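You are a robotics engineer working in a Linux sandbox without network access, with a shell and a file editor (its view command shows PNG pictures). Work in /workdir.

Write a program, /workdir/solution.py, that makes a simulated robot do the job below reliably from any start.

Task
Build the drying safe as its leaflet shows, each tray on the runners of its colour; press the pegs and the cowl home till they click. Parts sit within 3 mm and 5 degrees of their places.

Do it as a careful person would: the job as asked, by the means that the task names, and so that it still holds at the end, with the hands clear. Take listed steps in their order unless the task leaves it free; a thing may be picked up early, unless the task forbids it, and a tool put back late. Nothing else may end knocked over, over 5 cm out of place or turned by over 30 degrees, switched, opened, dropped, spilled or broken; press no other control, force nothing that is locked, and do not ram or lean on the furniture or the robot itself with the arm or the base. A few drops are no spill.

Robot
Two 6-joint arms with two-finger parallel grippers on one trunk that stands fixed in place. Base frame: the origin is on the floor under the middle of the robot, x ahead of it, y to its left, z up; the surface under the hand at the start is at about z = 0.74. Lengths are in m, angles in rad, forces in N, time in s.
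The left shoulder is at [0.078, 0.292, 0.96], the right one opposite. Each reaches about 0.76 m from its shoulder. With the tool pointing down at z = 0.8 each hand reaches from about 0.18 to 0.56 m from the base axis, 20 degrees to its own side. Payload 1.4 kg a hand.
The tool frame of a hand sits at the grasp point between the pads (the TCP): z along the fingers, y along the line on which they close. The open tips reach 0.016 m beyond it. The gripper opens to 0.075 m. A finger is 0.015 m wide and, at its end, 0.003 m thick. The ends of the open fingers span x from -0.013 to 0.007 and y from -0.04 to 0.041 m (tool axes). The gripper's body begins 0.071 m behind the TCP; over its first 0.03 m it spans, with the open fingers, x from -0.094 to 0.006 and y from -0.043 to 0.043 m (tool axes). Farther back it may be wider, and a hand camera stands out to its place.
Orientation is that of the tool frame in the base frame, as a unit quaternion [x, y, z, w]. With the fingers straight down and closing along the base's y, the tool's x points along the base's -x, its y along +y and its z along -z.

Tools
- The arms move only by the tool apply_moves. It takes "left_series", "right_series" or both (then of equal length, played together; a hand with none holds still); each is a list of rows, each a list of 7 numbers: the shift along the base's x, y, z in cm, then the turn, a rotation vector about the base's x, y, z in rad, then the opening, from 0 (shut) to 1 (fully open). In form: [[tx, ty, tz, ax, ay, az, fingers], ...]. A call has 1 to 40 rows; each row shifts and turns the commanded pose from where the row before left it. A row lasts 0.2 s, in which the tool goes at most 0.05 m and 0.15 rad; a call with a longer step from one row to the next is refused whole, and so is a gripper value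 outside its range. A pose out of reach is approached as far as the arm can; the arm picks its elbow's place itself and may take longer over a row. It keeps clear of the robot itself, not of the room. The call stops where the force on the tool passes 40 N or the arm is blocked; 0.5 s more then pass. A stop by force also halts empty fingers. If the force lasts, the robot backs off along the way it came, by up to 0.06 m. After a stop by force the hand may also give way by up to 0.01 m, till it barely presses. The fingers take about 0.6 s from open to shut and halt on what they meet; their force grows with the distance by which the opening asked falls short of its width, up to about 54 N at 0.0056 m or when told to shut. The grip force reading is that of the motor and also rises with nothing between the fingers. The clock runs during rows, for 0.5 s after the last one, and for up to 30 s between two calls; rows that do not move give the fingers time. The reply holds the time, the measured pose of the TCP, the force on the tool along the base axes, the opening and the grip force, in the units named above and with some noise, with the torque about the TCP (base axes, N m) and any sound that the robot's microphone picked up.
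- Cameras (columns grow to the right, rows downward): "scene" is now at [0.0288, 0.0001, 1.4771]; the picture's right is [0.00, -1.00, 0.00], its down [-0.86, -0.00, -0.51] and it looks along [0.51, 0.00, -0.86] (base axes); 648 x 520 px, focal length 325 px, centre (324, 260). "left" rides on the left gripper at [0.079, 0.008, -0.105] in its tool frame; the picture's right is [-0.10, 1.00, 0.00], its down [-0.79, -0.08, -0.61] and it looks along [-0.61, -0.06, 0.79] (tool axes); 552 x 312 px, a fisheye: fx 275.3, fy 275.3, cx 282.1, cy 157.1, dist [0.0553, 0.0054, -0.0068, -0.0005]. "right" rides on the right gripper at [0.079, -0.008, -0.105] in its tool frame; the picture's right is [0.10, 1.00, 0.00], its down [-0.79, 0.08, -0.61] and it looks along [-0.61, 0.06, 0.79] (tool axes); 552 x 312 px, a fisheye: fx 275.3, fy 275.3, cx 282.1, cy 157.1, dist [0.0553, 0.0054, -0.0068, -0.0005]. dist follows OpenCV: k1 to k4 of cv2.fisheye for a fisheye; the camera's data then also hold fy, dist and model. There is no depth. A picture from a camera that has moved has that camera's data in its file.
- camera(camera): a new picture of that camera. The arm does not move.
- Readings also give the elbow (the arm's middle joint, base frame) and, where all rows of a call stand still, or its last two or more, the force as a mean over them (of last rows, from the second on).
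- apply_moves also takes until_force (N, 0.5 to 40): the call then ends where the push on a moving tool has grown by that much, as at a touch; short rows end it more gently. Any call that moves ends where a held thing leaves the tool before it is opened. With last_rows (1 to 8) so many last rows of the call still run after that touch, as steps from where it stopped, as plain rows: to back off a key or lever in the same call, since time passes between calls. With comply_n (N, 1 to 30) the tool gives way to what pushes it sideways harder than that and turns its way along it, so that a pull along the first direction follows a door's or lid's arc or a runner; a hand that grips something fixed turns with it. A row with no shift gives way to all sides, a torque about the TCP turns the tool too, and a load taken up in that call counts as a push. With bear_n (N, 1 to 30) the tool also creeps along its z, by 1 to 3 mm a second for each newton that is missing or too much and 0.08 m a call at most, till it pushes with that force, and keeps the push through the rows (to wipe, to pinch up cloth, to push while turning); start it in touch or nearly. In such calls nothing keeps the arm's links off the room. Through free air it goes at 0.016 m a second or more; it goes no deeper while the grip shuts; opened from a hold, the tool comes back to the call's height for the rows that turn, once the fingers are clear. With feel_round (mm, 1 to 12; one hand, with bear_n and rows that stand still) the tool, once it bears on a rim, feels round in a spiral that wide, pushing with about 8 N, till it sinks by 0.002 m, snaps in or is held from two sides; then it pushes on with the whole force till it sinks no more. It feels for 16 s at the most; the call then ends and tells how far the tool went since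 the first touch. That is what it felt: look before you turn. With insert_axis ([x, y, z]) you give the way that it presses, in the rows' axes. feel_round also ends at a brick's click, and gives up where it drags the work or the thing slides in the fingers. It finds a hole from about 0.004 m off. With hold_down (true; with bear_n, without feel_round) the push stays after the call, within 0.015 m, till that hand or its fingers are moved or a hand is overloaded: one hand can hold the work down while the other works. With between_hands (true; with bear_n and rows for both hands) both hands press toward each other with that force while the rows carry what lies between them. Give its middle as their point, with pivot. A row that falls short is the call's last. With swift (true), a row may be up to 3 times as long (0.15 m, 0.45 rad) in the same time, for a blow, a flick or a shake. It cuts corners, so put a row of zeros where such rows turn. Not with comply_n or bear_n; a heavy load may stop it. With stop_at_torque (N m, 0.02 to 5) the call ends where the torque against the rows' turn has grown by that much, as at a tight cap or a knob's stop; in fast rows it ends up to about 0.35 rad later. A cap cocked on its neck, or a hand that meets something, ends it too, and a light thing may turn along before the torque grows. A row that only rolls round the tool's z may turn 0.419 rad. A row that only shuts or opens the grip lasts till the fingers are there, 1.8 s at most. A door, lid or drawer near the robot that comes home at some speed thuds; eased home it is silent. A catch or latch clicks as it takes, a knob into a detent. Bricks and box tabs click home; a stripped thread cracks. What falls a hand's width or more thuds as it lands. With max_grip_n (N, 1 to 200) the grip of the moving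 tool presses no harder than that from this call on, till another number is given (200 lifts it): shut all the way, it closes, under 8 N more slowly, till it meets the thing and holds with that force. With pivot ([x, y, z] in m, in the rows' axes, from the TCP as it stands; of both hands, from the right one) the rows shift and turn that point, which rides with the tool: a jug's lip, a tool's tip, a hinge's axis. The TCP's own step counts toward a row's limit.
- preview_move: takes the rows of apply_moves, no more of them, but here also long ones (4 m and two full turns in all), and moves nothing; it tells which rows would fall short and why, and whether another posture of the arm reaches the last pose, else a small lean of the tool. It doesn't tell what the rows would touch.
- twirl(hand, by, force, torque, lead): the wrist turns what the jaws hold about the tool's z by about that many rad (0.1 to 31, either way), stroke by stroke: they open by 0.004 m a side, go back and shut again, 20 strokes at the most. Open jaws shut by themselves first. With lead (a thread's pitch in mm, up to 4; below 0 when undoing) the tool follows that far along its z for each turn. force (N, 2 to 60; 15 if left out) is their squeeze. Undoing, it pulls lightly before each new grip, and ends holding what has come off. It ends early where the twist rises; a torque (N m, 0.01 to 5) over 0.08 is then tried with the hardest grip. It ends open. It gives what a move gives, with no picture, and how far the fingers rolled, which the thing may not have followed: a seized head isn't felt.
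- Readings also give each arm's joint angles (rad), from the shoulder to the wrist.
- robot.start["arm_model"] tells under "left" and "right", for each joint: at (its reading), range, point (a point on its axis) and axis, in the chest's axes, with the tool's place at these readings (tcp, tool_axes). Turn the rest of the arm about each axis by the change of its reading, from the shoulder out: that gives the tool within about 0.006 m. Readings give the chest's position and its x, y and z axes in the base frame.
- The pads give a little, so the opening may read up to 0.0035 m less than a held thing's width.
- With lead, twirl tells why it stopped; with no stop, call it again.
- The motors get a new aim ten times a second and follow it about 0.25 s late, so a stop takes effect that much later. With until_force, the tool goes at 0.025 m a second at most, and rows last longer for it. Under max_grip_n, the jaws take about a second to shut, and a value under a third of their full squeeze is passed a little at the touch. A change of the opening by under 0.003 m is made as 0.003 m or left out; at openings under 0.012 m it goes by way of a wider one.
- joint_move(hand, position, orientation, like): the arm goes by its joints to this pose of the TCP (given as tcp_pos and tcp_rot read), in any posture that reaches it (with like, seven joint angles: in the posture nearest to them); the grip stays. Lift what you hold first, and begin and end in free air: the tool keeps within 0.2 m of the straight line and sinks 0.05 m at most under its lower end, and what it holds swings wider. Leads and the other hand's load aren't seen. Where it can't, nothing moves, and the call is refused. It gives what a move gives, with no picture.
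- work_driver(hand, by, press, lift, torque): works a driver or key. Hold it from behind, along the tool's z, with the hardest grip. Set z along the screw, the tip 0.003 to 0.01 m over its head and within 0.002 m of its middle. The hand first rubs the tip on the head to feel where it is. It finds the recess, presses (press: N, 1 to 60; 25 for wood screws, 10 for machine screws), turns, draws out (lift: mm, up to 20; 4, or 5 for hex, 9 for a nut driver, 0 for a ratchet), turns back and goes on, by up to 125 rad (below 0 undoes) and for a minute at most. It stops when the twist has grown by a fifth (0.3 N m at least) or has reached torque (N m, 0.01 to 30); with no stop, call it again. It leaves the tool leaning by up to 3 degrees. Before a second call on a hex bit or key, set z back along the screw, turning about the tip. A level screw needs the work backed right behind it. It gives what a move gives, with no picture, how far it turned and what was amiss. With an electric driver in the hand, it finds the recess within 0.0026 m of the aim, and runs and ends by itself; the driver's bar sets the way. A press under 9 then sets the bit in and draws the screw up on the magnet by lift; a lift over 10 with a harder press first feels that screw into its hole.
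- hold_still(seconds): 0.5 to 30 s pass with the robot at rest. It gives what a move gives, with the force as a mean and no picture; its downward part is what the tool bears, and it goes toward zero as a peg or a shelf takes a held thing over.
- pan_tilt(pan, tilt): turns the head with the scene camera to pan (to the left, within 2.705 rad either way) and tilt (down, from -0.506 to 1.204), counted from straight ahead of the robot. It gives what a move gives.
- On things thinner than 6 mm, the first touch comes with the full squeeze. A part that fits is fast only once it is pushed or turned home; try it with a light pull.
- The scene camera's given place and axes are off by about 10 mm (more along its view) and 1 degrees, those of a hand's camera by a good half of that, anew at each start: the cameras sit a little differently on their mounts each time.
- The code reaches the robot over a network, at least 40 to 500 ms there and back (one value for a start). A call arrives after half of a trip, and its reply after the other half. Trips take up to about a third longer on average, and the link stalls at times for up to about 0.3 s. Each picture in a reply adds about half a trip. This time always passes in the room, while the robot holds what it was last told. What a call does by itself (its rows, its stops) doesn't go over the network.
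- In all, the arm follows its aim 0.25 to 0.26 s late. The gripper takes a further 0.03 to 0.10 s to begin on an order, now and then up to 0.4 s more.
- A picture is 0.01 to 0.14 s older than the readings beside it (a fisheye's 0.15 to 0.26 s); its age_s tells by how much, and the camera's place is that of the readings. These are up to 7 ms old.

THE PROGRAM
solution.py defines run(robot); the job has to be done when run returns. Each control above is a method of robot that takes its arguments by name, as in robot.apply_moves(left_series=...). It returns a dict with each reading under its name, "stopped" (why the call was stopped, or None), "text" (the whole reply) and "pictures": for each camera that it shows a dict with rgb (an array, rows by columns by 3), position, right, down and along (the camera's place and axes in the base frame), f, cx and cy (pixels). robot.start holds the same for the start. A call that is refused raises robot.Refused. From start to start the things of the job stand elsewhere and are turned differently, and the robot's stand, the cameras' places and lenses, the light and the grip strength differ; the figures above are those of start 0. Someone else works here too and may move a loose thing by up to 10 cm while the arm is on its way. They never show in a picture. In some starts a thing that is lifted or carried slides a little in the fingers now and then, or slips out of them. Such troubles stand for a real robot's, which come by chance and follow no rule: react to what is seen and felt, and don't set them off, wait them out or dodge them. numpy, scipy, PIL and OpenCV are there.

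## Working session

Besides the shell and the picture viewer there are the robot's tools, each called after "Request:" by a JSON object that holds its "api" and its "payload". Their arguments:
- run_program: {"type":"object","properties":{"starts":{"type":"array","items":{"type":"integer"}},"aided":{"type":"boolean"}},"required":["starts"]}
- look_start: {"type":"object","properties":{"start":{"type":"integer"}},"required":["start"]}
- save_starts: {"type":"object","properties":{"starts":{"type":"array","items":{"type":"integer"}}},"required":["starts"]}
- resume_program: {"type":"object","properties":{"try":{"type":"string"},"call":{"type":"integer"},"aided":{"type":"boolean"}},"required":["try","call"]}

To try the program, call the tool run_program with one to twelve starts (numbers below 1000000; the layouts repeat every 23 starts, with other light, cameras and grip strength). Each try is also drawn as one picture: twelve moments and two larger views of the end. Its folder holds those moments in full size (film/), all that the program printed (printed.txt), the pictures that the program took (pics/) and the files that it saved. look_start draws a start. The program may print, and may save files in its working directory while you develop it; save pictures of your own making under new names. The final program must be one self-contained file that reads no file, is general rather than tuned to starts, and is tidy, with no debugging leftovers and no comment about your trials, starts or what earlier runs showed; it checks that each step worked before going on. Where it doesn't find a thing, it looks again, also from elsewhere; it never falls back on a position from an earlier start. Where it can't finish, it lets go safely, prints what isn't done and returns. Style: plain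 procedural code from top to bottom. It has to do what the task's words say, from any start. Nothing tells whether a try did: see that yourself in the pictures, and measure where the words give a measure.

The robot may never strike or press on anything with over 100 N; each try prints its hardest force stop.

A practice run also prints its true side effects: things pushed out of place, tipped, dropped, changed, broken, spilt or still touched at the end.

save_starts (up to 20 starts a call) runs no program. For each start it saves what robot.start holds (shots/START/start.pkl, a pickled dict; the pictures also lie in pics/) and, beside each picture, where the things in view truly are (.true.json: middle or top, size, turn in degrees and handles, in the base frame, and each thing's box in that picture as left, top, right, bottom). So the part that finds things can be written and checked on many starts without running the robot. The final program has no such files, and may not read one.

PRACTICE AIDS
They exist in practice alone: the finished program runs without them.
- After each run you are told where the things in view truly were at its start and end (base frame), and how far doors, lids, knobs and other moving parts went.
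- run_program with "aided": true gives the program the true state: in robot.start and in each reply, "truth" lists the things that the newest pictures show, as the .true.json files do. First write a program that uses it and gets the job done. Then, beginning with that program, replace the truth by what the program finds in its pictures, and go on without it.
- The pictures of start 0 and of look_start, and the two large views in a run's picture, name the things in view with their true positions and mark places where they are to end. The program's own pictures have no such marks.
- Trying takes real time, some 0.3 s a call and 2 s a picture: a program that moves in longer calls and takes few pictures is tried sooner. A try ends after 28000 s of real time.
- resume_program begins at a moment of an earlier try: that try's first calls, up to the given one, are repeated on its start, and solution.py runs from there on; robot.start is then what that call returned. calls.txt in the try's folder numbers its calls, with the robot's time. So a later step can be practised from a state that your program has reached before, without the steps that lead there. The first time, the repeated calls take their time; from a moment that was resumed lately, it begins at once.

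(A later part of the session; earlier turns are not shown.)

```bash
cd /workdir; cat src/h_job.py
```

```text
# ---------------------------------------------------------------- picking parts up and setting them down
#
# A part's errand names its site (what it is to be fitted to), its seat there, and where it was taken from.

# For each kind of part: the TCP's places on it (mm), the hand's yaws and pitches (degrees), all in order of preference,
# the width that the fingers meet and the width to which they open (mm).
GRIPS = {
    "tray": {"points": [(-8, 0, 25), (8, 0, 25), (-25, 0, 25), (22, 0, 25)], "yaws": [0], "pitches": [32, 40, 25, 48, 56, 15],
             "width": 12, "open": 28},
    "screen": {"points": [(-8, 0, 96), (0, 0, 96), (-20, 0, 96)], "yaws": [0], "pitches": [35, 43, 51, 60, 70, 75, 79, 83],
               "width": 6, "open": 22},
    "roof": {"points": [(-7, 0, 27.5)], "yaws": [15, 30, 0, 45, -15], "pitches": [30, 38, 22, 46, 12], "width": 36, "open": 62},
    "peg": {"points": [(-9, 0, 38.5)], "yaws": [0, 20, -20, 40, -40], "pitches": [42, 48, 35, 55], "width": 16, "open": 34},
    "cowl": {"points": [(-6, 0, 25)], "yaws": [0, 20, -20, 40, -40], "pitches": [42, 48, 35, 52, 60], "width": 42, "open": 64},
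}
SYMMETRY = {"tray": 180, "screen": 180, "roof": 90, "peg": 0, "cowl": 0}


def other(hand):
    return "left" if hand == "right" else "right"


def site_of(world, name):
    return world["errands"][name]["site"]


def on_site(world, name):
    return relative(world, name, site_of(world, name))[0]


def tool_for(world, name, local):
    """Where the tool has to be for the part in it to have this pose on its site."""
    return pose_of(world, site_of(world, name)) @ local @ inv(world["values"][name])


def observe(world, name, cameras):
    """Measures a part and its site in the same pictures. Tells whether the part showed."""
    seen = False
    for camera in cameras:
        view = snap(world, camera)
        if site_of(world, name):
            see(world, view, site_of(world, name), least=0.35)
        seen |= see(world, view, name, least=0.35) > 0
    return seen


def plan_grip(world, hand, name, places):
    """The tool's pose in a part's axes with which a hand can take the part and bring it to these places, and the turn
    that a round part then has there. None if there is no such pose."""
    kind = kind_of(name)
    grips, T = GRIPS[kind], pose_of(world, name)
    if holder_of(world, name) == "frame" or kind == "roof":
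        wish = yaw_of(places[0])
    else:
        wish = bearing(world, hand, T[:3, 3]) * DEG
    rebase(world, name, chain(linked(world, name), fixed(world, inv(T) @ facing(T, wish, SYMMETRY[kind]))))
    options = sorted((i + j + 1.5 * k, pitch, yaw, point) for i, pitch in enumerate(grips["pitches"])
                     for j, yaw in enumerate(grips["yaws"]) for k, point in enumerate(grips["points"]))
    least, plan = np.inf, None
    for cost, pitch, yaw, point in options:
        if cost >= least:
            break
        grip = flat(0, 0, 0, yaw * DEG) @ tool_pose(np.array(point) * MM, 0, pitch)
        spin = flat(0, 0, 0, 0 if SYMMETRY[kind] else (0.6 * bearing(world, hand, places[0][:3, 3]) - yaw) * DEG - yaw_of(places[0]))
        take = pose_of(world, name) @ grip
        cost += 12 * max(strain(world, hand, T) for T in [take, raised(take, 0.05), *(place @ spin @ grip for place in places)])
        if cost < least:
            room = clearance(world, hand, take, grips["open"] * MM, [name, holder_of(world, name)])
            cost += max(0, 6 - room / MM)
            if cost < least and room > -2 * MM:
                least, plan = cost, (grip, spin)
    return plan


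def holds(world, hand, name):
    width = GRIPS[kind_of(name)]["width"] * MM
    return max(width - 7 * MM, width / 2) < world["arms"][hand]["opening"] < width + 2.5 * MM


def is_placed(world, name):
    """Whether a part has been let go in the safe."""
    return holder_of(world, name) in ("frame", "roof")


def sight(world, hand, name):
    """Measures a part that waits to be picked up, together with its holder."""
    if is_placed(world, name):
        return observe(world, name, [hand])
    return see(world, snap(world, hand), holder_of(world, name) or name) > 0


def take(world, hand, name, grip):
    """Closes in on a part, looking before every step, and grips it. Tells whether the hand then has it."""
    park(world, other(hand))
    set_grip(world, hand, GRIPS[kind_of(name)]["open"] * MM)
    target = pose_of(world, name) @ grip
    if not travel(world, hand, raised(target, 0.045)):
        return False
    for height, allowed in ((0.022, 0.02), (0, 0.004), (None, 0.003)):
        if not sight(world, hand, name):
            break
        planned, target = target, pose_of(world, name) @ grip
        off = gap(planned, target)
        if norm(off[:3]) + 0.04 * norm(off[3:]) > allowed:
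            break
        if not arrive(world, hand, raised(target, height or 0), 2.5 * MM if height else 1.3 * MM):
            break
        if height is None and grasp(world, hand, name):
            return True
    rise(world, hand, 0.036)
    return False


def grasp(world, hand, name):
    """Shuts the fingers on a part and lifts it, unless it is in the safe."""
    kind, placed = kind_of(name), is_placed(world, name)
    set_grip(world, hand, 0)
    if not holds(world, hand, name):
        set_grip(world, hand, GRIPS[kind]["open"] * MM)
        return False
    held = inv(pose_of(world, hand)) @ pose_of(world, name)
    held = shifted(held, (0, -carry(held, (0, 0, GRIPS[kind]["points"][0][2] * MM))[1], 0))
    if not placed:
        world["errands"][name]["origin"] = holder_of(world, name), world["values"][name]
    put(world, name, hand, held, recast(spread([1.2, 0.5, 1.2], [1, 1.5, 1]), held))
    loosen(world, hand + " wander", WANDER)
    world["fallen"].discard(name)
    if not placed:
        rise(world, hand, 0.036, 0.008, free=False)
    if holds(world, hand, name):
        see(world, snap(world, hand), name, least=0.3)
    return True


def rest(world, name, holder, seat, looseness=1):
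    """Notes that a part has been left at about this seat; a tray may be off along its runners, any other part upward."""
    cov = spread([3, 1, 0.3], [0.2, 0.2, 0.8]) if kind_of(name) == "tray" else spread([1, 1, 4], 0.8)
    put(world, name, holder, seat, looseness * cov)


def let_go(world, hand, name, seat):
    """Opens the fingers a little and takes them up and away from a part that now rests on its site."""
    set_grip(world, hand, (GRIPS[kind_of(name)]["width"] + 7) * MM)
    rest(world, name, site_of(world, name), seat)
    rise(world, hand, 0.036)


def set_down(world, hand, name, holder, place):
    """Lowers a held part till it touches down in its holder or on the bench, and lets go."""
    errand = world["errands"][name]
    site, errand["site"] = errand["site"], holder
    if travel(world, hand, tool_for(world, name, raised(place, 0.036))):
        align(world, hand, name, raised(place, 0.03), [hand])
    else:
        errand["site"], T = None, pose_of(world, name)
        place = flat(*T[:2, 3], BENCH, yaw_of(T))
    line(world, hand, [tool_for(world, name, raised(place, -0.002))], 0.005, free=False, until_force=8)
    let_go(world, hand, name, place)
    errand["site"] = site


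def free_places(world, hand, name, margin):
    """Places on the bench within a hand's easy reach where a part is this far from all else, the easiest first."""
    points = shape_of(world, name)["points"][::3]
    places = [flat(x, HANDS[hand] * y, BENCH) for x in np.arange(0.37, 0.54, 0.02) for y in np.arange(0.05, 0.38, 0.02)]
    places.sort(key=lambda place: norm(place[:2, 3] - (0.44, 0.18 * HANDS[hand])))
    return [place for place in places if distance_to_things(world, carry(place, points), [name, *HANDS]) > margin]


def move_aside(world, hand, name):
    """Moves a part from a place where no grip suits its fitting to a free one within easy reach."""
    for place in free_places(world, hand, name, 0.015)[:1]:
        plan = plan_grip(world, hand, name, [place])
        if plan and take(world, hand, name, plan[0]) and holds(world, hand, name):
            set_down(world, hand, name, None, place @ plan[1])


def suits(world, hand, name, tool):
    """Whether the open hand can be at this pose, with nothing but a part in its way."""
    opening = GRIPS[kind_of(name)]["open"] * MM
    return tool[2, 2] < -0.5 and abs(tool[2, 1]) < 0.5 and strain(world, hand, tool) < 0.4 and \
        strain(world, hand, raised(tool, 0.05)) < np.inf and clearance(world, hand, tool, opening, [name]) > 2 * MM


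def plan_turn(world, hand, name):
    """A grip on the brim of the toppled cowl, and a pose on the bench as near to upright as that grip can give it."""
    places = free_places(world, hand, name, 0.045)[:40:5]
    for lean in sorted(range(-180, 180, 8), key=lambda lean: abs(lean - 15)):
        for spin in range(0, 360, 10):
            grip = flat(0, 0, COWL_BRIM * MM, spin * DEG) @ tool_pose((0, 0, 0), 0, lean) @ pose((-2 * MM, 0, -11 * MM))
            if suits(world, hand, name, pose_of(world, name) @ grip):
                for place, yaw in itertools.product(places, (0, -40, 40, -80, 80)):
                    rotation = (tool_pose((0, 0, 0), yaw, np.clip(lean, -25, 56)) @ inv(grip))[:3, :3]
                    turned = grounded(world, name, place @ pose(rotation=rotation))
                    if suits(world, hand, name, turned @ grip):
                        return grip, turned
                break
    return None


def turn_up(world, name):
    """Picks the toppled cowl up as it lies and lets it go nearer to upright."""
    near = hand_for(world, name)
    for hand in (near, other(near)):
        plan = plan_turn(world, hand, name)
        if plan:
            if take(world, hand, name, plan[0]) and holds(world, hand, name):
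                set_down(world, hand, name, None, plan[1])
                world["fallen"].add(name)
            return


def pick(world, name, entry):
    """Picks a part up in a grip with which it can be brought by way of its entry to its seat."""
    errand = world["errands"][name]
    for _ in range(8):
        if not is_placed(world, name) and not find(world, holder_of(world, name) or name):
            return False
        if name == "cowl" and pose_of(world, name)[2, 2] < 0.7:
            turn_up(world, name)
            if holder_of(world, name) in HANDS:
                return True
            continue
        site, near = pose_of(world, errand["site"]), hand_for(world, name)
        seat = errand["seat"]
        for hand in (near, other(near)):
            plan = plan_grip(world, hand, name, [site @ seat, site @ raised(seat, 0.02), site @ seat @ entry])
            if plan:
                if take(world, hand, name, plan[0]):
                    errand["seat"] = seat @ plan[1]
                break
        else:
            if holder_of(world, name) is None:
                move_aside(world, near, name)
        if holder_of(world, name) in HANDS:
            return True
    return False


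def lose(world, hand, name):
    """Notes where a part that has slipped out will have fallen: back into its holder, into the safe or onto the bench."""
    errand, T, kind = world["errands"][name], pose_of(world, name), kind_of(name)
    set_grip(world, hand, GRIPS[kind]["open"] * MM)
    put(world, name, None, flat(*T[:2, 3], BENCH, yaw_of(T)), SPOTTED)
    world["fallen"].add(name)
    # A part that has to be pressed home stays near the rim when it merely drops in.
    landing = raised(errand["seat"], 0.7 * DEPTHS[kind] if kind in PRESSED else 0)
    for holder, place in (errand["origin"], (errand["site"], landing)):
        x, y, z = (inv(pose_of(world, holder) @ place) @ T)[:3, 3]
        if holder and abs(x) < (0.05 if kind == "tray" else 0.006) and abs(y) < 0.006:
            rest(world, name, holder, place @ flat(x, y, 0) if kind == "tray" else raised(place, min(z, 0)))
    rise(world, hand, 0.036)


# ---------------------------------------------------------------- fitting parts

# For each kind of part: points on it (mm), each with how near to its aim it has to be along the part's x, y and z.
GAUGES = {
    "tray": [((58, 54, 0), (3, 0.6, 1.5)), ((58, -54, 0), (3, 0.6, 1.5)), ((-58, 0, 0), (3, 1.2, 3))],
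    "screen": [((59, 0, 0), (0.7, 0.35, 2.5)), ((-59, 0, 0), (0.7, 0.35, 2.5)), ((0, 0, 99), (1.5, 1.5, 3))],
    "roof": [((-67, 67, 0), (0.8, 0.8, 2.5)), ((67, -67, 0), (0.8, 0.8, 2.5)), ((67, 67, 0), (1.2, 1.2, 2.5))],
    "peg": [((0, 0, 0), (0.6, 0.6, 2)), ((0, 0, 36), (1.2, 1.2, 2))],
    "cowl": [((0, 0, 0), (0.4, 0.4, 2)), ((0, 0, 30), (0.9, 0.9, 2))],
}
# For each kind of part that goes in from above: how deep (m), and from how far to its side the other hand looks on (degrees).
DEPTHS = {"screen": (POST_TOP - BASE_TOP) * MM, "roof": 0.0105, "peg": PEG_SHAFT * MM, "cowl": 0.0102}
WATCH_ANGLES = {"tray": 30, "screen": 45, "roof": 65, "peg": 68, "cowl": 65}
HOVER = 0.018
# A tray's pose in the axes of its seat as it enters the runners, nose down a little.
TRAY_ENTRY = pose((-79 * MM, 0, 4.1 * MM), turn((0, 2.5 * DEG, 0))) @ flat(-58 * MM, 0, 0)
# Shifts of the aim (mm) for the tries at lowering a part in.
DITHER = [(0, 0), (0, 0), (0.4, 0.4), (-0.4, -0.4), (0.4, -0.4), (-0.4, 0.4)]
# The kinds of part that are pressed home; the forces (N) of the tries at it, each with the aim's step in a row (m).
PRESSED = ("peg", "cowl")
PRESSES = [(12, 0.03), (16, 0.03), (20, 0.03), (24, 0.035), (27, 0.035), (33, 0.09), (38, 0.12), (44, 0.14), (50, 0.14)]


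def misfit(world, name, local):
    """How far a part is from a pose on its site, as a multiple of what is allowed."""
    off = inv(local) @ on_site(world, name)
    return max((np.abs(carry(off, np.array(point) * MM) - np.array(point) * MM) / MM / allowed).max()
               for point, allowed in GAUGES[kind_of(name)])


def align(world, hand, name, local, cameras):
    """Brings a held part to a pose on its site by looking and correcting in turn."""
    for _ in range(4):
        for _ in range(3):
            if misfit(world, name, local) < 0.9 or not holds(world, hand, name):
                break
            line(world, hand, [tool_for(world, name, local)], 0.008)
        if not holds(world, hand, name):
            return False
        seen = observe(world, name, cameras)
        if seen and misfit(world, name, local) < 1.2:
            return True
    return seen and misfit(world, name, local) < 4


def advance(world, hand, name, local, stride):
    """Moves a held part straight to a pose on its site. Returns by how much it stayed behind."""
    if not holds(world, hand, name):
        return np.inf
    way = unit(local[:3, 3] - on_site(world, name)[:3, 3])
    line(world, hand, [tool_for(world, name, local)], stride, free=False)
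    return (local[:3, 3] - on_site(world, name)[:3, 3]) @ way if holds(world, hand, name) else np.inf


def slide_in(world, hand, name):
    """Slides a held tray from the front along its runners up to their stops."""
    seat = world["errands"][name]["seat"]
    entry = seat @ TRAY_ENTRY
    before = shifted(entry, (-0.02, 0, 0.004))
    if not draw_out(world, hand, name) or not travel(world, hand, tool_for(world, name, raised(before, 0.02))):
        return False
    if not observe(world, name, [hand]) or not line(world, hand, [tool_for(world, name, before)]):
        return False
    if not observe(world, name, [hand]) or not align(world, hand, name, entry, [hand]):
        return False
    for x, stride in ((0.012, 0.004), (0.035, 0.006)):
        if advance(world, hand, name, shifted(entry, (x, 0, 0)), stride) > stride:
            return False
    for x in (-0.06, -0.015, -0.004):
        observe(world, name, [hand])
        if advance(world, hand, name, shifted(seat, (x, 0, 1.5 * MM)), 0.008) > 0.008:
            return False
    observe(world, name, [hand])
    return advance(world, hand, name, shifted(seat, (1.5 * MM, 0, 0)), 0.004) < 0.006


def draw_out(world, hand, name):
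    """Draws a held tray that is partly in the frame back out of it."""
    seat, now = world["errands"][name]["seat"], on_site(world, name)
    if abs(now[1, 3]) > 0.02 or now[0, 3] < (seat @ TRAY_ENTRY)[0, 3] - 0.012:
        return True
    way = [raised(now, 1.5 * MM), shifted(seat @ TRAY_ENTRY, (-0.02, 0, 0))]
    return line(world, hand, [tool_for(world, name, local) for local in way], 0.008, free=False)


def look_on(world, hand, name, local, attempt):
    """Has a free hand's camera look at a part near a pose on its site, from another side at each attempt."""
    set_grip(world, hand, FULL_OPENING)
    point = (pose_of(world, site_of(world, name)) @ local)[:3, 3]
    for aside in np.roll((0, -30, 25), -attempt):
        if watch(world, hand, point, -HANDS[hand] * (WATCH_ANGLES[kind_of(name)] + aside), 0.25, 22) and observe(world, name, [hand]):
            return True
    return False


def lower_in(world, hand, name, attempt):
    """Lowers a held part gently past the rim above its seat while the other hand's camera looks on; where it lands on
    the rim, it is lifted and lined up anew."""
    rim, cameras = raised(world["errands"][name]["seat"], DEPTHS[kind_of(name)]), [other(hand), hand]
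    park(world, other(hand))
    if not travel(world, hand, tool_for(world, name, raised(rim, HOVER))) or not holds(world, hand, name):
        return False
    if not look_on(world, other(hand), name, rim, attempt):
        return False
    observe(world, name, [hand])
    for x, y in DITHER:
        aim = rim @ flat(x * MM, y * MM, 0)
        if align(world, hand, name, raised(aim, 0.004), cameras):
            if advance(world, hand, name, raised(aim, -0.006), 0.002) > 0.002:
                advance(world, hand, name, raised(aim, -0.009), 0.002)
            if observe(world, name, cameras) and (inv(rim) @ on_site(world, name))[2, 3] < -0.0035:
                return holds(world, hand, name)
        if not holds(world, hand, name):
            break
    return False


def drop_in(world, hand, name):
    """Takes a held screen down its grooves or the roof down its dowels."""
    seat = world["errands"][name]["seat"]
    line(world, other(hand), [pose_of(world, other(hand)) @ pose((0, 0, -0.06))], 0.03)
    if kind_of(name) == "roof":
        return advance(world, hand, name, raised(seat, -0.002), 0.002) < 0.006
    # With the hand nearly level the fingers would meet a dowel, so the screen slides the last bit by itself.
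    last = 0.022 if pose_of(world, hand)[2, 2] > -np.cos(55 * DEG) else 0.003
    return all(advance(world, hand, name, raised(seat, height), 0.008) < 0.008 for height in (0.05, last))


def press_home(world, hand, name):
    """Presses a held peg or the cowl straight down, harder each time, till it clicks."""
    park(world, other(hand))
    advance(world, hand, name, world["errands"][name]["seat"], 0.004)
    for force, stride in PRESSES:
        if world["clicked"] or not holds(world, hand, name):
            break
        push(world, hand, carry(pose_of(world, name), (0, 0, 0.02)), force, stride)
    return world["clicked"]


def insert(world, hand, name, attempt):
    """Brings a held part to its seat. Tells whether it got there."""
    world["clicked"] = False
    if kind_of(name) == "tray":
        return slide_in(world, hand, name)
    if not lower_in(world, hand, name, attempt):
        return False
    return press_home(world, hand, name) if kind_of(name) in PRESSED else drop_in(world, hand, name)


def is_seated(world, hand, name):
    """Checks a part that has been let go in the safe. A pressed one must have clicked; any other must be seen on its
    seat, and before the answer is no, it is looked at again from elsewhere."""
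    kind, site, seat = kind_of(name), site_of(world, name), world["errands"][name]["seat"]
    if kind in PRESSED:
        return world["clicked"]
    left_at = world["values"][name]
    for attempt, looseness in enumerate((1, 1, 6)):
        rest(world, name, site, left_at, looseness)
        if attempt == 0:
            seen = observe(world, name, [hand if kind == "tray" else other(hand)])
        else:
            park(world, hand)
            seen = look_on(world, other(hand), name, raised(seat, 0.07 if kind == "screen" else 0.02), attempt)
        link = relative(world, name, site)
        off, unsure = gap(seat, link[0]), np.sqrt(np.diag(doubt(world, link))[:3].max())
        if seen and norm(off[:3]) < 2.6 * MM and norm(off[3:]) < 3 * DEG and unsure < 2 * MM:
            return True
    return False


def install(world, name, site, seat):
    """Picks a part up, fits it and checks it; begins anew where it slips out, will not go in or sits amiss."""
    errand = world["errands"][name] = {"site": site, "seat": seat}
    entry = TRAY_ENTRY if kind_of(name) == "tray" else flat(0, 0, DEPTHS[kind_of(name)] + HOVER)
    for attempt in range(6):
        if holder_of(world, name) not in HANDS and not pick(world, name, entry):
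            return False
        hand = holder_of(world, name)
        if holds(world, hand, name) and insert(world, hand, name, attempt):
            let_go(world, hand, name, errand["seat"])
        elif not holds(world, hand, name):
            lose(world, hand, name)
        if is_placed(world, name) and is_seated(world, hand, name):
            return True
    return False


# ---------------------------------------------------------------- the job

# The places to fill, in the leaflet's order: what each part is fitted to, its seat there (mm) and its turn (degrees).
PLACES = {
    "root tray": ("frame", (0.6, 0, RUNNERS[0]), 0),
    "leaf tray": ("frame", (0.6, 0, RUNNERS[1]), 0),
    "flower tray": ("frame", (0.6, 0, RUNNERS[2]), 0),
    "left screen": ("frame", (0, GROOVE, BASE_TOP), 0),
    "right screen": ("frame", (0, -GROOVE, BASE_TOP), 0),
    "back screen": ("frame", (GROOVE, 0, BASE_TOP), 90),
    "front screen": ("frame", (-GROOVE, 0, BASE_TOP), 90),
    "roof": ("frame", (0, 0, POST_TOP), 0),
    "back peg": ("roof", (CORNER, CORNER, ROOF_TOP - PEG_SHAFT), 0),
    "front peg": ("roof", (-CORNER, -CORNER, ROOF_TOP - PEG_SHAFT), 0),
    "cowl": ("roof", (0, 0, COLLAR_TOP), 0),
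}


def set_up(robot):
    """Everything that the program knows, to begin with."""
    world = {"robot": robot, "slots": {}, "values": {}, "cov": np.zeros((0, 0)), "arms": {}, "things": {}, "errands": {},
             "fallen": set(), "clicked": False}
    for hand in HANDS:
        set_up_arm(world, robot.start, hand)
    believe(world, "scene", pose(), spread([8, 8, 15], 0.8))
    take_reply(world, robot.pan_tilt(pan=0.0, tilt=0.98))
    return world


def survey(world):
    """Finds the frame, notes where the parts lie, and calibrates both arms and their cameras on the frame."""
    for view in overviews(world):
        places = spot(world, view, "frame")
        if places and places[0][0] > 0.55:
            break
    else:
        return False
    put(world, "frame", None, places[0][1], SPOTTED)
    see(world, view, "frame", least=0.3)
    for name in ("roof", "flower tray", "leaf tray", "root tray", "stand", "block", "cowl"):
        for score, T in spot(world, view, name)[:1]:
            if score > 0.5:
                enter(world, name, T)
    for hand in HANDS:
        point, good = carry(pose_of(world, "frame"), (0, 0, 0.05)), 0
        calibrate_mount(world, hand)
        for yaw, distance, slope in ((25, 0.33, 40), (0, 0.27, 25), (55, 0.27, 30), (15, 0.28, 45), (40, 0.36, 25)):
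            if good < 3 and watch(world, hand, point, -HANDS[hand] * yaw, distance, slope):
                calibrate_mount(world, hand)
                good += see(world, snap(world, hand), "frame") > 0
        park(world, hand)
        if good == 0:
            return False
    return True


def fill(world, place):
    """Chooses the part for a place and installs it there."""
    site, position, yaw = PLACES[place]
    name, holder = place, {"screen": "stand", "peg": "block"}.get(kind_of(place))
    if holder and holder not in world["things"] and not find(world, holder):
        return False
    if holder == "stand":
        # The back screen is taken with the hand nearly level, so its neighbours in the stand go first.
        row = sorted(children(world, "stand"), key=lambda screen: -pose_of(world, screen)[1, 3])
        name = row[1 if place == "right screen" else 0]
    elif holder == "block":
        name = min(children(world, "block"), key=lambda peg: pose_of(world, peg)[0, 3])
    return install(world, name, site, flat(*np.array(position) * MM, yaw * DEG))


def clear_hands(world):
    """Puts back what a hand still holds and takes both hands out of the way."""
    for hand in HANDS:
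        for name in children(world, hand):
            park(world, other(hand))
            if kind_of(name) == "tray":
                draw_out(world, hand, name)
            set_down(world, hand, name, *world["errands"][name]["origin"])
    for hand in [*HANDS, *HANDS]:
        park(world, hand)


def run(robot):
    world, to_do = set_up(robot), list(PLACES)
    if survey(world):
        while to_do and fill(world, to_do[0]):
            to_do.pop(0)
    clear_hands(world)
    print("Not done: " + ", ".join(to_do) if to_do else "The drying safe is built.")
```

```bash
cd /workdir; cat src/f_arm.py
```

```text
# ---------------------------------------------------------------- the arms' geometry

JOINTS = [0, 1, 3, 4, 5, 6]
LINK_WEIGHTS = np.array([0, 14, 10, 5, 4, 7])
WANDER = spread(0.8, 0.2)
HALF_PLAY = np.array([2.5, 6, 6, 5, 2.5, 3]) * 1e-3
STIFFNESS = np.array([80, 80, 80, 10, 10, 10])
LEVERS = np.array([0.6, 0.6, 0.45, 0.27, 0.2, 0.12])
LEAST_BEND = 0.42
RISE, CEILING = 0.012, 1.07


def set_up_arm(world, start, hand):
    model = start["arm_model"][hand]
    chest = pose(start["chest position"], Rotation.from_matrix(np.array(start["chest axes"]).T).as_matrix())
    low, high = np.array(model["range"])[JOINTS].T
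    arm = {"at": np.array(model["at"])[JOINTS], "low": low, "high": high,
           "points": carry(chest, np.array(model["point"])[JOINTS]),
           "axes": unit(np.array(model["axis"])[JOINTS]) @ chest[:3, :3].T,
           "tool": chest @ pose(model["tcp"], Rotation.from_matrix(np.array(model["tool_axes"]).T).as_matrix()),
           "grip": 1.0, "adrift": False,
           "lag": np.r_[np.zeros(6), HALF_PLAY], "lag doubt": np.diag(np.r_[HALF_PLAY, 0.4 * HALF_PLAY] ** 2)}
    world["arms"][hand] = arm
    read_arm(arm, start, hand)
    arm["aim"] = arm["q"]
    believe(world, hand + " shoulder", pose(arm["points"][0]), spread(4, 0.5))
    believe(world, hand + " joints", np.zeros(12), np.diag(np.r_[[0.035] * 6, 0, 0.005, 0.005, 0.02, 0.02, 0.05] ** 2))
    believe(world, hand + " tool", pose(), spread(3, 0.4))
    believe(world, hand + " wander", pose(), WANDER)
    believe(world, hand + " mount", MOUNTS[hand], spread([4, 4, 7], 0.35))


def forward(arm, q):
    """The tool's pose at these joint angles, its step per joint angle, and the weight that each joint bears."""
    T, points, axes = np.eye(4), np.zeros((7, 3)), np.zeros((6, 3))
    for j, (point, axis, angle) in enumerate(zip(arm["points"], arm["axes"], q - arm["at"])):
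        points[j], axes[j], R = T[:3, :3] @ point + T[:3, 3], T[:3, :3] @ axis, turn(axis * angle)
        T = T @ pose(point - R @ point, R)
    T = T @ arm["tool"]
    points[6] = carry(T, (-0.03, 0, -0.09))
    jac = np.vstack([(np.cross(axes, T[:3, 3] - points[:6]) @ T[:3, :3]).T, (axes @ T[:3, :3]).T])
    moments = np.cumsum((LINK_WEIGHTS[:, None] * (points[:6] + points[1:]) / 2)[::-1], 0)[::-1]
    lever = moments - np.cumsum(LINK_WEIGHTS[::-1])[::-1, None] * points[:6]
    return T, jac, axes[:, 1] * lever[:, 0] - axes[:, 0] * lever[:, 1]


def read_arm(arm, reply, hand):
    """Takes over a reply's readings; the tool's place sharpens the rounded joint angles."""
    q = np.array(reply[hand + "_joint angles"])[JOINTS]
    T, jac, _ = forward(arm, q)
    off = gap(T, pose(reply[hand + "_tcp_pos"], Rotation.from_quat(reply[hand + "_tcp_rot"]).as_matrix()))
    weighted = jac.T @ inv(spread(0.1, 0.06))
    arm["q"] = q + np.linalg.solve(weighted @ jac + np.eye(6) / 5e-4 ** 2, weighted @ off)
    arm["opening"], arm["force"] = reply[hand + "_opening"], np.array(reply[hand + "_ft_force"])


def true_joints(world, hand, q):
    """Joint angles as they truly are when they read q, and the weights that bend them."""
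    errors, load = world["values"][hand + " joints"], forward(world["arms"][hand], q)[2]
    return q + errors[:6] + errors[6:] * load, load


def tool_link(world, hand, q=None):
    arm = world["arms"][hand]
    angles, load = true_joints(world, hand, arm["q"] if q is None else q)
    T, steps, _ = forward(arm, angles)
    T, jac = fixed(world, pose(-arm["points"][0]) @ T)
    jac[:, world["slots"][hand + " joints"]] = np.c_[steps, steps * load]
    return chain(linked(world, hand + " shoulder"), (T, jac), linked(world, hand + " tool"), linked(world, hand + " wander"))


def meets_trunk(arm, q, margin):
    """Whether the hand's camera, which stands out toward the robot, comes too near the plate that carries the arms or
    the arm's own shoulder."""
    camera = carry(forward(arm, q)[0], (0.086, 0, -0.114))
    if camera[2] < 0.885:
        return camera[0] < 0.181 + margin and camera[2] > 0.77
    return camera[2] < 1.03 and norm((camera - arm["points"][0])[:2]) < 0.082 + margin


def joints_for(world, hand, target, q=None, margin=0.03):
    """The joint readings near q at which the tool truly is at the target; None if that is out of reach."""
    arm, values = world["arms"][hand], world["values"]
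    target = pose(arm["points"][0]) @ inv(values[hand + " shoulder"]) @ target @ inv(values[hand + " tool"] @ values[hand + " wander"])
    low, high = arm["low"] + margin, arm["high"] - margin
    low[2] = LEAST_BEND + 2 * margin
    scale = np.r_[1, 1, 1, 0.2, 0.2, 0.2]
    q, last = np.array([0, 0.6, 1.2, 0.5, 1.57, 0]) if q is None else q, np.inf
    for attempt in range(40):
        T, jac, _ = forward(arm, true_joints(world, hand, q)[0])
        off, jac = gap(T, target) * scale, jac * scale[:, None]
        if norm(off) < 2e-5:
            return None if meets_trunk(arm, q, 0.15 * margin) else q
        if attempt > 8 and norm(off) > 0.97 * last:
            break
        step, last = np.linalg.solve(jac.T @ jac + 1e-5 * np.eye(6), jac.T @ off), norm(off)
        q = np.clip(q + step * min(1, 0.35 / np.abs(step).max()), low, high)
    return None


def strain(world, hand, target):
    """How awkward a pose is for an arm: 0 with the elbow and wrist well bent, infinite out of reach."""
    q = joints_for(world, hand, target, margin=0.05)
    if q is None:
        return np.inf
    arm = world["arms"][hand]
    to_limit = np.minimum(q - arm["low"], arm["high"] - q).min()
    return max(0, 0.95 - q[2]) + 2 * max(0, 0.25 - to_limit)


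def tool_pose(position, yaw, pitch):
    """A tool pose with the fingers leaning by pitch from straight down toward the direction yaw, in degrees."""
    return pose(position, turn((0, 0, yaw * DEG)) @ turn((0, np.pi - pitch * DEG, 0)))


def shifted(T, shift):
    return pose(shift) @ T


def raised(T, height):
    return shifted(T, (0, 0, height))


def straight_path(world, hand, q, target):
    """Joint angles along the straight line from where q puts the tool to the target; None if it leaves the reach."""
    start = tool_link(world, hand, q)[0]
    step, path = gap(start, target), [q]
    n = int(max(norm(step[:3]) / 0.012, norm(step[3:]) / 0.1)) + 1
    for k in range(1, n + 1):
        path.append(joints_for(world, hand, nudge(start, step * k / n), path[-1], margin=0.01))
        if path[-1] is None:
            return None


def clearance(world, hand, T, opening, ignore=()):
    """How far the hand and its load, with the tool at T, are from the bench, the things and the other hand."""
    points = [hand_shape(hand, round(opening / MM))["points"]]
    points += [carry(world["values"][name], shape_of(world, name)["points"][::5]) for name in children(world, hand)]
    points = carry(T, np.vstack(points))
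    return min(points[:, 2].min() - BENCH, distance_to_things(world, points, [hand, *children(world, hand), *ignore]))


def distance_to_things(world, points, ignore):
    """How far points are from the nearest hand or thing, up to 0.05 m; below 0 if one lies inside."""
    nearest = 0.05
    for part, place in surroundings(world, ignore):
        local = carry(inv(place), points)
        low, high = bounds(part)
        local = local[((local > low.min(0) - nearest) & (local < high.max(0) + nearest)).all(1)][:, None]
        if len(local):
            outside = np.maximum(low - local, local - high)
            nearest = min(nearest, (norm(np.maximum(outside, 0), axis=-1) + np.minimum(outside.max(-1), 0)).min())
    return nearest


def shape_of(world, name):
    if name in HANDS:
        return hand_shape(name, round(world["arms"][name]["opening"] / MM))
    return SHAPES[kind_of(name)]


def surroundings(world, ignore):
    """Shapes and poses of the hands and all known things but those to ignore."""
    return [(shape_of(world, name), pose_of(world, name)) for name in [*HANDS, *world["things"]] if name not in ignore]


# ---------------------------------------------------------------- moving

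def take_reply(world, reply):
    for hand, arm in world["arms"].items():
        before = arm["q"]
        read_arm(arm, reply, hand)
        moved = norm(arm["q"] - before)
        if moved > 0.002:
            kept = 0.97 * np.exp(-1.5 * moved)
            T, jac = linked(world, hand + " wander")
            rebase(world, hand + " wander", (nudge(pose(), kept * gap(pose(), T)), kept * jac))
            loosen(world, hand + " wander", (1 - kept ** 2) * WANDER)
            arm["lag doubt"][:6, :6] += np.diag((HALF_PLAY * min(1, 0.1 + 1.5 * moved)) ** 2)
    world["clicked"] |= any(word in reply["text"] for word in ("snap", "click"))


def send(world, hand, aims, **options):
    """Commands one row for each set of joint angles. Tells whether all of them were played."""
    arm = world["arms"][hand]
    for first in range(0, len(aims), 40):
        chunk = aims[first:first + 40]
        poses = [forward(arm, q)[0] for q in [arm["aim"], *chunk]]
        rows = [[*(100 * (B[:3, 3] - A[:3, 3])), *turn_vector(B[:3, :3] @ A[:3, :3].T), arm["grip"]]
                for A, B in zip(poses[:-1], poses[1:])]
        try:
            reply = world["robot"].apply_moves(**{hand + "_series": np.round(rows, 6).tolist()}, **options)
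        except world["robot"].Refused:
            return False
        take_reply(world, reply)
        if reply["stopped"] or "out of reach" in reply["text"]:
            arm["aim"], arm["adrift"] = arm["q"], True
            return False
        arm["aim"] = chunk[-1]
    return True


def paced(arm, path, stride):
    """Joint angles row by row along a path, easing in and out, with the tool going at most stride a row."""
    poses = [forward(arm, q)[0] for q in path]
    steps = np.array([gap(A, B) for A, B in zip(poses[:-1], poses[1:])])
    rows = np.maximum(norm(steps[:, :3], axis=1) / stride, norm(steps[:, 3:], axis=1) / min(0.12, 6 * stride))
    rows = np.r_[0, np.cumsum(np.maximum(rows, np.abs(np.diff(path, axis=0)).max(1) / 0.2) + 1e-9)]
    n = int(np.ceil(1.25 * rows[-1])) + 1
    t = np.linspace(0, 1, n + 1)
    share = 0.6 * t + 0.4 * t * t * (3 - 2 * t)
    return np.array([np.interp(share * rows[-1], rows, joint) for joint in np.transpose(path)]).T


def follow(world, hand, paths, stride, free=True, **options):
    """Moves along paths of joint angles. Each joint is led by the lag that its weight and friction are known to cause;
    a move through free air improves that knowledge."""
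    arm = world["arms"][hand]
    aims = []
    for path in paths:
        way, rows = np.zeros(6), paced(arm, path, stride)
        for last, q in zip(rows[:-1], rows[1:]):
            way = np.clip(way + (q - last) / 7e-4, -1, 1)
            aims.append(np.clip(q + arm["lag"][:6] + way * arm["lag"][6:], arm["low"] + 0.002, arm["high"] - 0.002))
    lead_in = paced(arm, [arm["aim"], aims[0]], 0.035)[1:-1] if norm(aims[0] - arm["aim"]) > 0.06 else []
    done = send(world, hand, [*lead_in, *aims, aims[-1], aims[-1]], **options)
    slid = np.abs(way) == 1
    if done and free and arm["adrift"]:
        arm["aim"], arm["adrift"] = arm["q"] + arm["lag"][:6] + way * arm["lag"][6:], False
    elif done and free and slid.any() and norm(gap(forward(arm, arm["q"])[0], forward(arm, rows[-1])[0])[:3]) < 0.02:
        spreading = inv(forward(arm, arm["q"])[1])[slid]
        noise = spreading @ spread(0.4, 0.12) @ spreading.T + 1e-6 * np.eye(slid.sum())
        seen = np.c_[np.eye(6), np.diag(way)][slid]
        gain = arm["lag doubt"] @ seen.T @ inv(seen @ arm["lag doubt"] @ seen.T + noise)
        arm["lag"] = arm["lag"] + gain @ ((arm["aim"] - arm["q"])[slid] - seen @ arm["lag"])
        arm["lag doubt"] = arm["lag doubt"] - gain @ seen @ arm["lag doubt"]
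    return done


def line(world, hand, targets, stride=0.015, **options):
    """Moves the tool in straight lines through the targets. Tells whether it was within reach and nothing stopped it."""
    paths, q = [], world["arms"][hand]["q"]
    for target in targets:
        paths.append(straight_path(world, hand, q, target))
        if paths[-1] is None:
            return False
        q = paths[-1][-1]
    return follow(world, hand, paths, stride, **options)


def arrive(world, hand, target, tolerance):
    """Goes straight to a target and corrects till the tool is within the tolerance, which grows with each try."""
    for attempt in range(6):
        if not line(world, hand, [target]):
            return False
        if norm(gap(pose_of(world, hand), target)[:3]) < tolerance * (1 + attempt / 4):
            return True
    return False


def room_at(world, hand, q):
    return clearance(world, hand, tool_link(world, hand, q)[0], world["arms"][hand]["opening"])


def way_up(world, hand, q, height):
    """Joint angles with which the tool rises from q toward a height, step by step: straight up while the arm reaches,
    else also drawing back along the fingers or toward the shoulder, where that brings it no nearer to anything."""
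    T, path = tool_link(world, hand, q)[0], [q]
    back, inward = -unit(T[:3, 2] * (1, 1, 0)), unit((world["arms"][hand]["points"][0] - T[:3, 3]) * (1, 1, 0))
    while T[2, 3] < height - RISE / 2:
        for aside in (0 * back, 0.6 * back, 1.2 * back, inward, 2.5 * inward):
            higher = shifted(T, RISE * (aside + (0, 0, 1)))
            q = joints_for(world, hand, higher, path[-1], margin=0.02)
            if q is not None and (not aside.any() or room_at(world, hand, q) > min(room_at(world, hand, path[-1]), 0.01) - MM):
                break
        else:
            break
        T = higher
        path.append(q)


def rise(world, hand, by, stride=0.015, **options):
    """Lifts the hand. Tells whether it got that high."""
    path = way_up(world, hand, world["arms"][hand]["q"], pose_of(world, hand)[2, 3] + by)
    return len(path) > 1 and follow(world, hand, [path], stride, **options) and len(path) > by / RISE


def room_across(world, hand, start, end, floor):
    """The least clearance on the direct way between two sets of joint angles; it gives up once below the floor."""
    length, share, room = np.abs(end - start) @ LEVERS + 1e-6, 0, np.inf
    while room > floor:
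        q = start + min(share, 1) * (end - start)
        here = -1 if share and meets_trunk(world["arms"][hand], q, 0) else room_at(world, hand, q)
        room = min(room, here)
        if share >= 1:
            break
        share += max(here, 0.004) / length
    return room


def travel(world, hand, target):
    """Takes the hand up, across and down to a target, no higher than it needs to keep clear of things."""
    goal = joints_for(world, hand, target)
    if goal is None:
        return False
    heights = pose_of(world, hand)[2, 3], target[2, 3]
    ups = [way_up(world, hand, q, CEILING) for q in (world["arms"][hand]["q"], goal)]
    best, paths = 0.001, None
    for height in np.arange(min(heights), max(CEILING, *heights) + RISE, 2 * RISE):
        up, down = (path[:1 + max(0, round((height - z) / RISE))] for path, z in zip(ups, heights))
        room = room_across(world, hand, up[-1], down[-1], best)
        if room > best:
            across = np.linspace(up[-1], down[-1], int(np.abs(down[-1] - up[-1]).max() / 0.06) + 2)
            best, paths = room + MM, [path for path in (up, across, down[::-1]) if len(path) > 1]
        if room > 0.018:
            break
    return paths is not None and follow(world, hand, paths, 0.03 if children(world, hand) else 0.042)


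def push(world, hand, point, force, stride):
    """Bends the soft joints so that the tool, which is held up at this point, bears straight down on it with this force,
    and eases them again in the same call."""
    arm, T = world["arms"][hand], pose_of(world, hand)
    local = T[:3, :3].T @ (0, 0, -force)
    jac = forward(arm, true_joints(world, hand, arm["q"])[0])[1]
    bend = jac.T @ np.r_[local, np.cross(carry(inv(T), point), local)] / STIFFNESS
    rest = arm["q"] + arm["lag"][:6]
    aim = np.clip(rest + bend + np.clip(bend / 0.01, -1, 1) * arm["lag"][6:], arm["low"] + 0.01, arm["high"] - 0.01)
    n = int(norm(gap(forward(arm, rest)[0], forward(arm, aim)[0]) / [1, 1, 1, 3, 3, 3]) / stride) + 2
    rows = [*np.linspace(arm["aim"], aim, n + 1)[1:], *[aim] * (3 if stride < 0.045 else 1), *np.linspace(aim, rest, n + 1)[1:], rest]
    return send(world, hand, rows, swift=stride > 0.045)


def set_grip(world, hand, opening):
    """Opens or shuts the fingers to a width in m."""
    arm = world["arms"][hand]
    if abs(arm["grip"] - opening / FULL_OPENING) > 1e-3:
        arm["grip"] = opening / FULL_OPENING
        send(world, hand, [arm["aim"]] * 3)


def park(world, hand):
    """Takes a hand to its own side, out of the scene camera's view of the bench."""
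    place = tool_pose((0.31, 0.37 * HANDS[hand], 1.0), 0, 20)
    return norm(gap(pose_of(world, hand), place)[:3]) < 0.025 or travel(world, hand, place)
```

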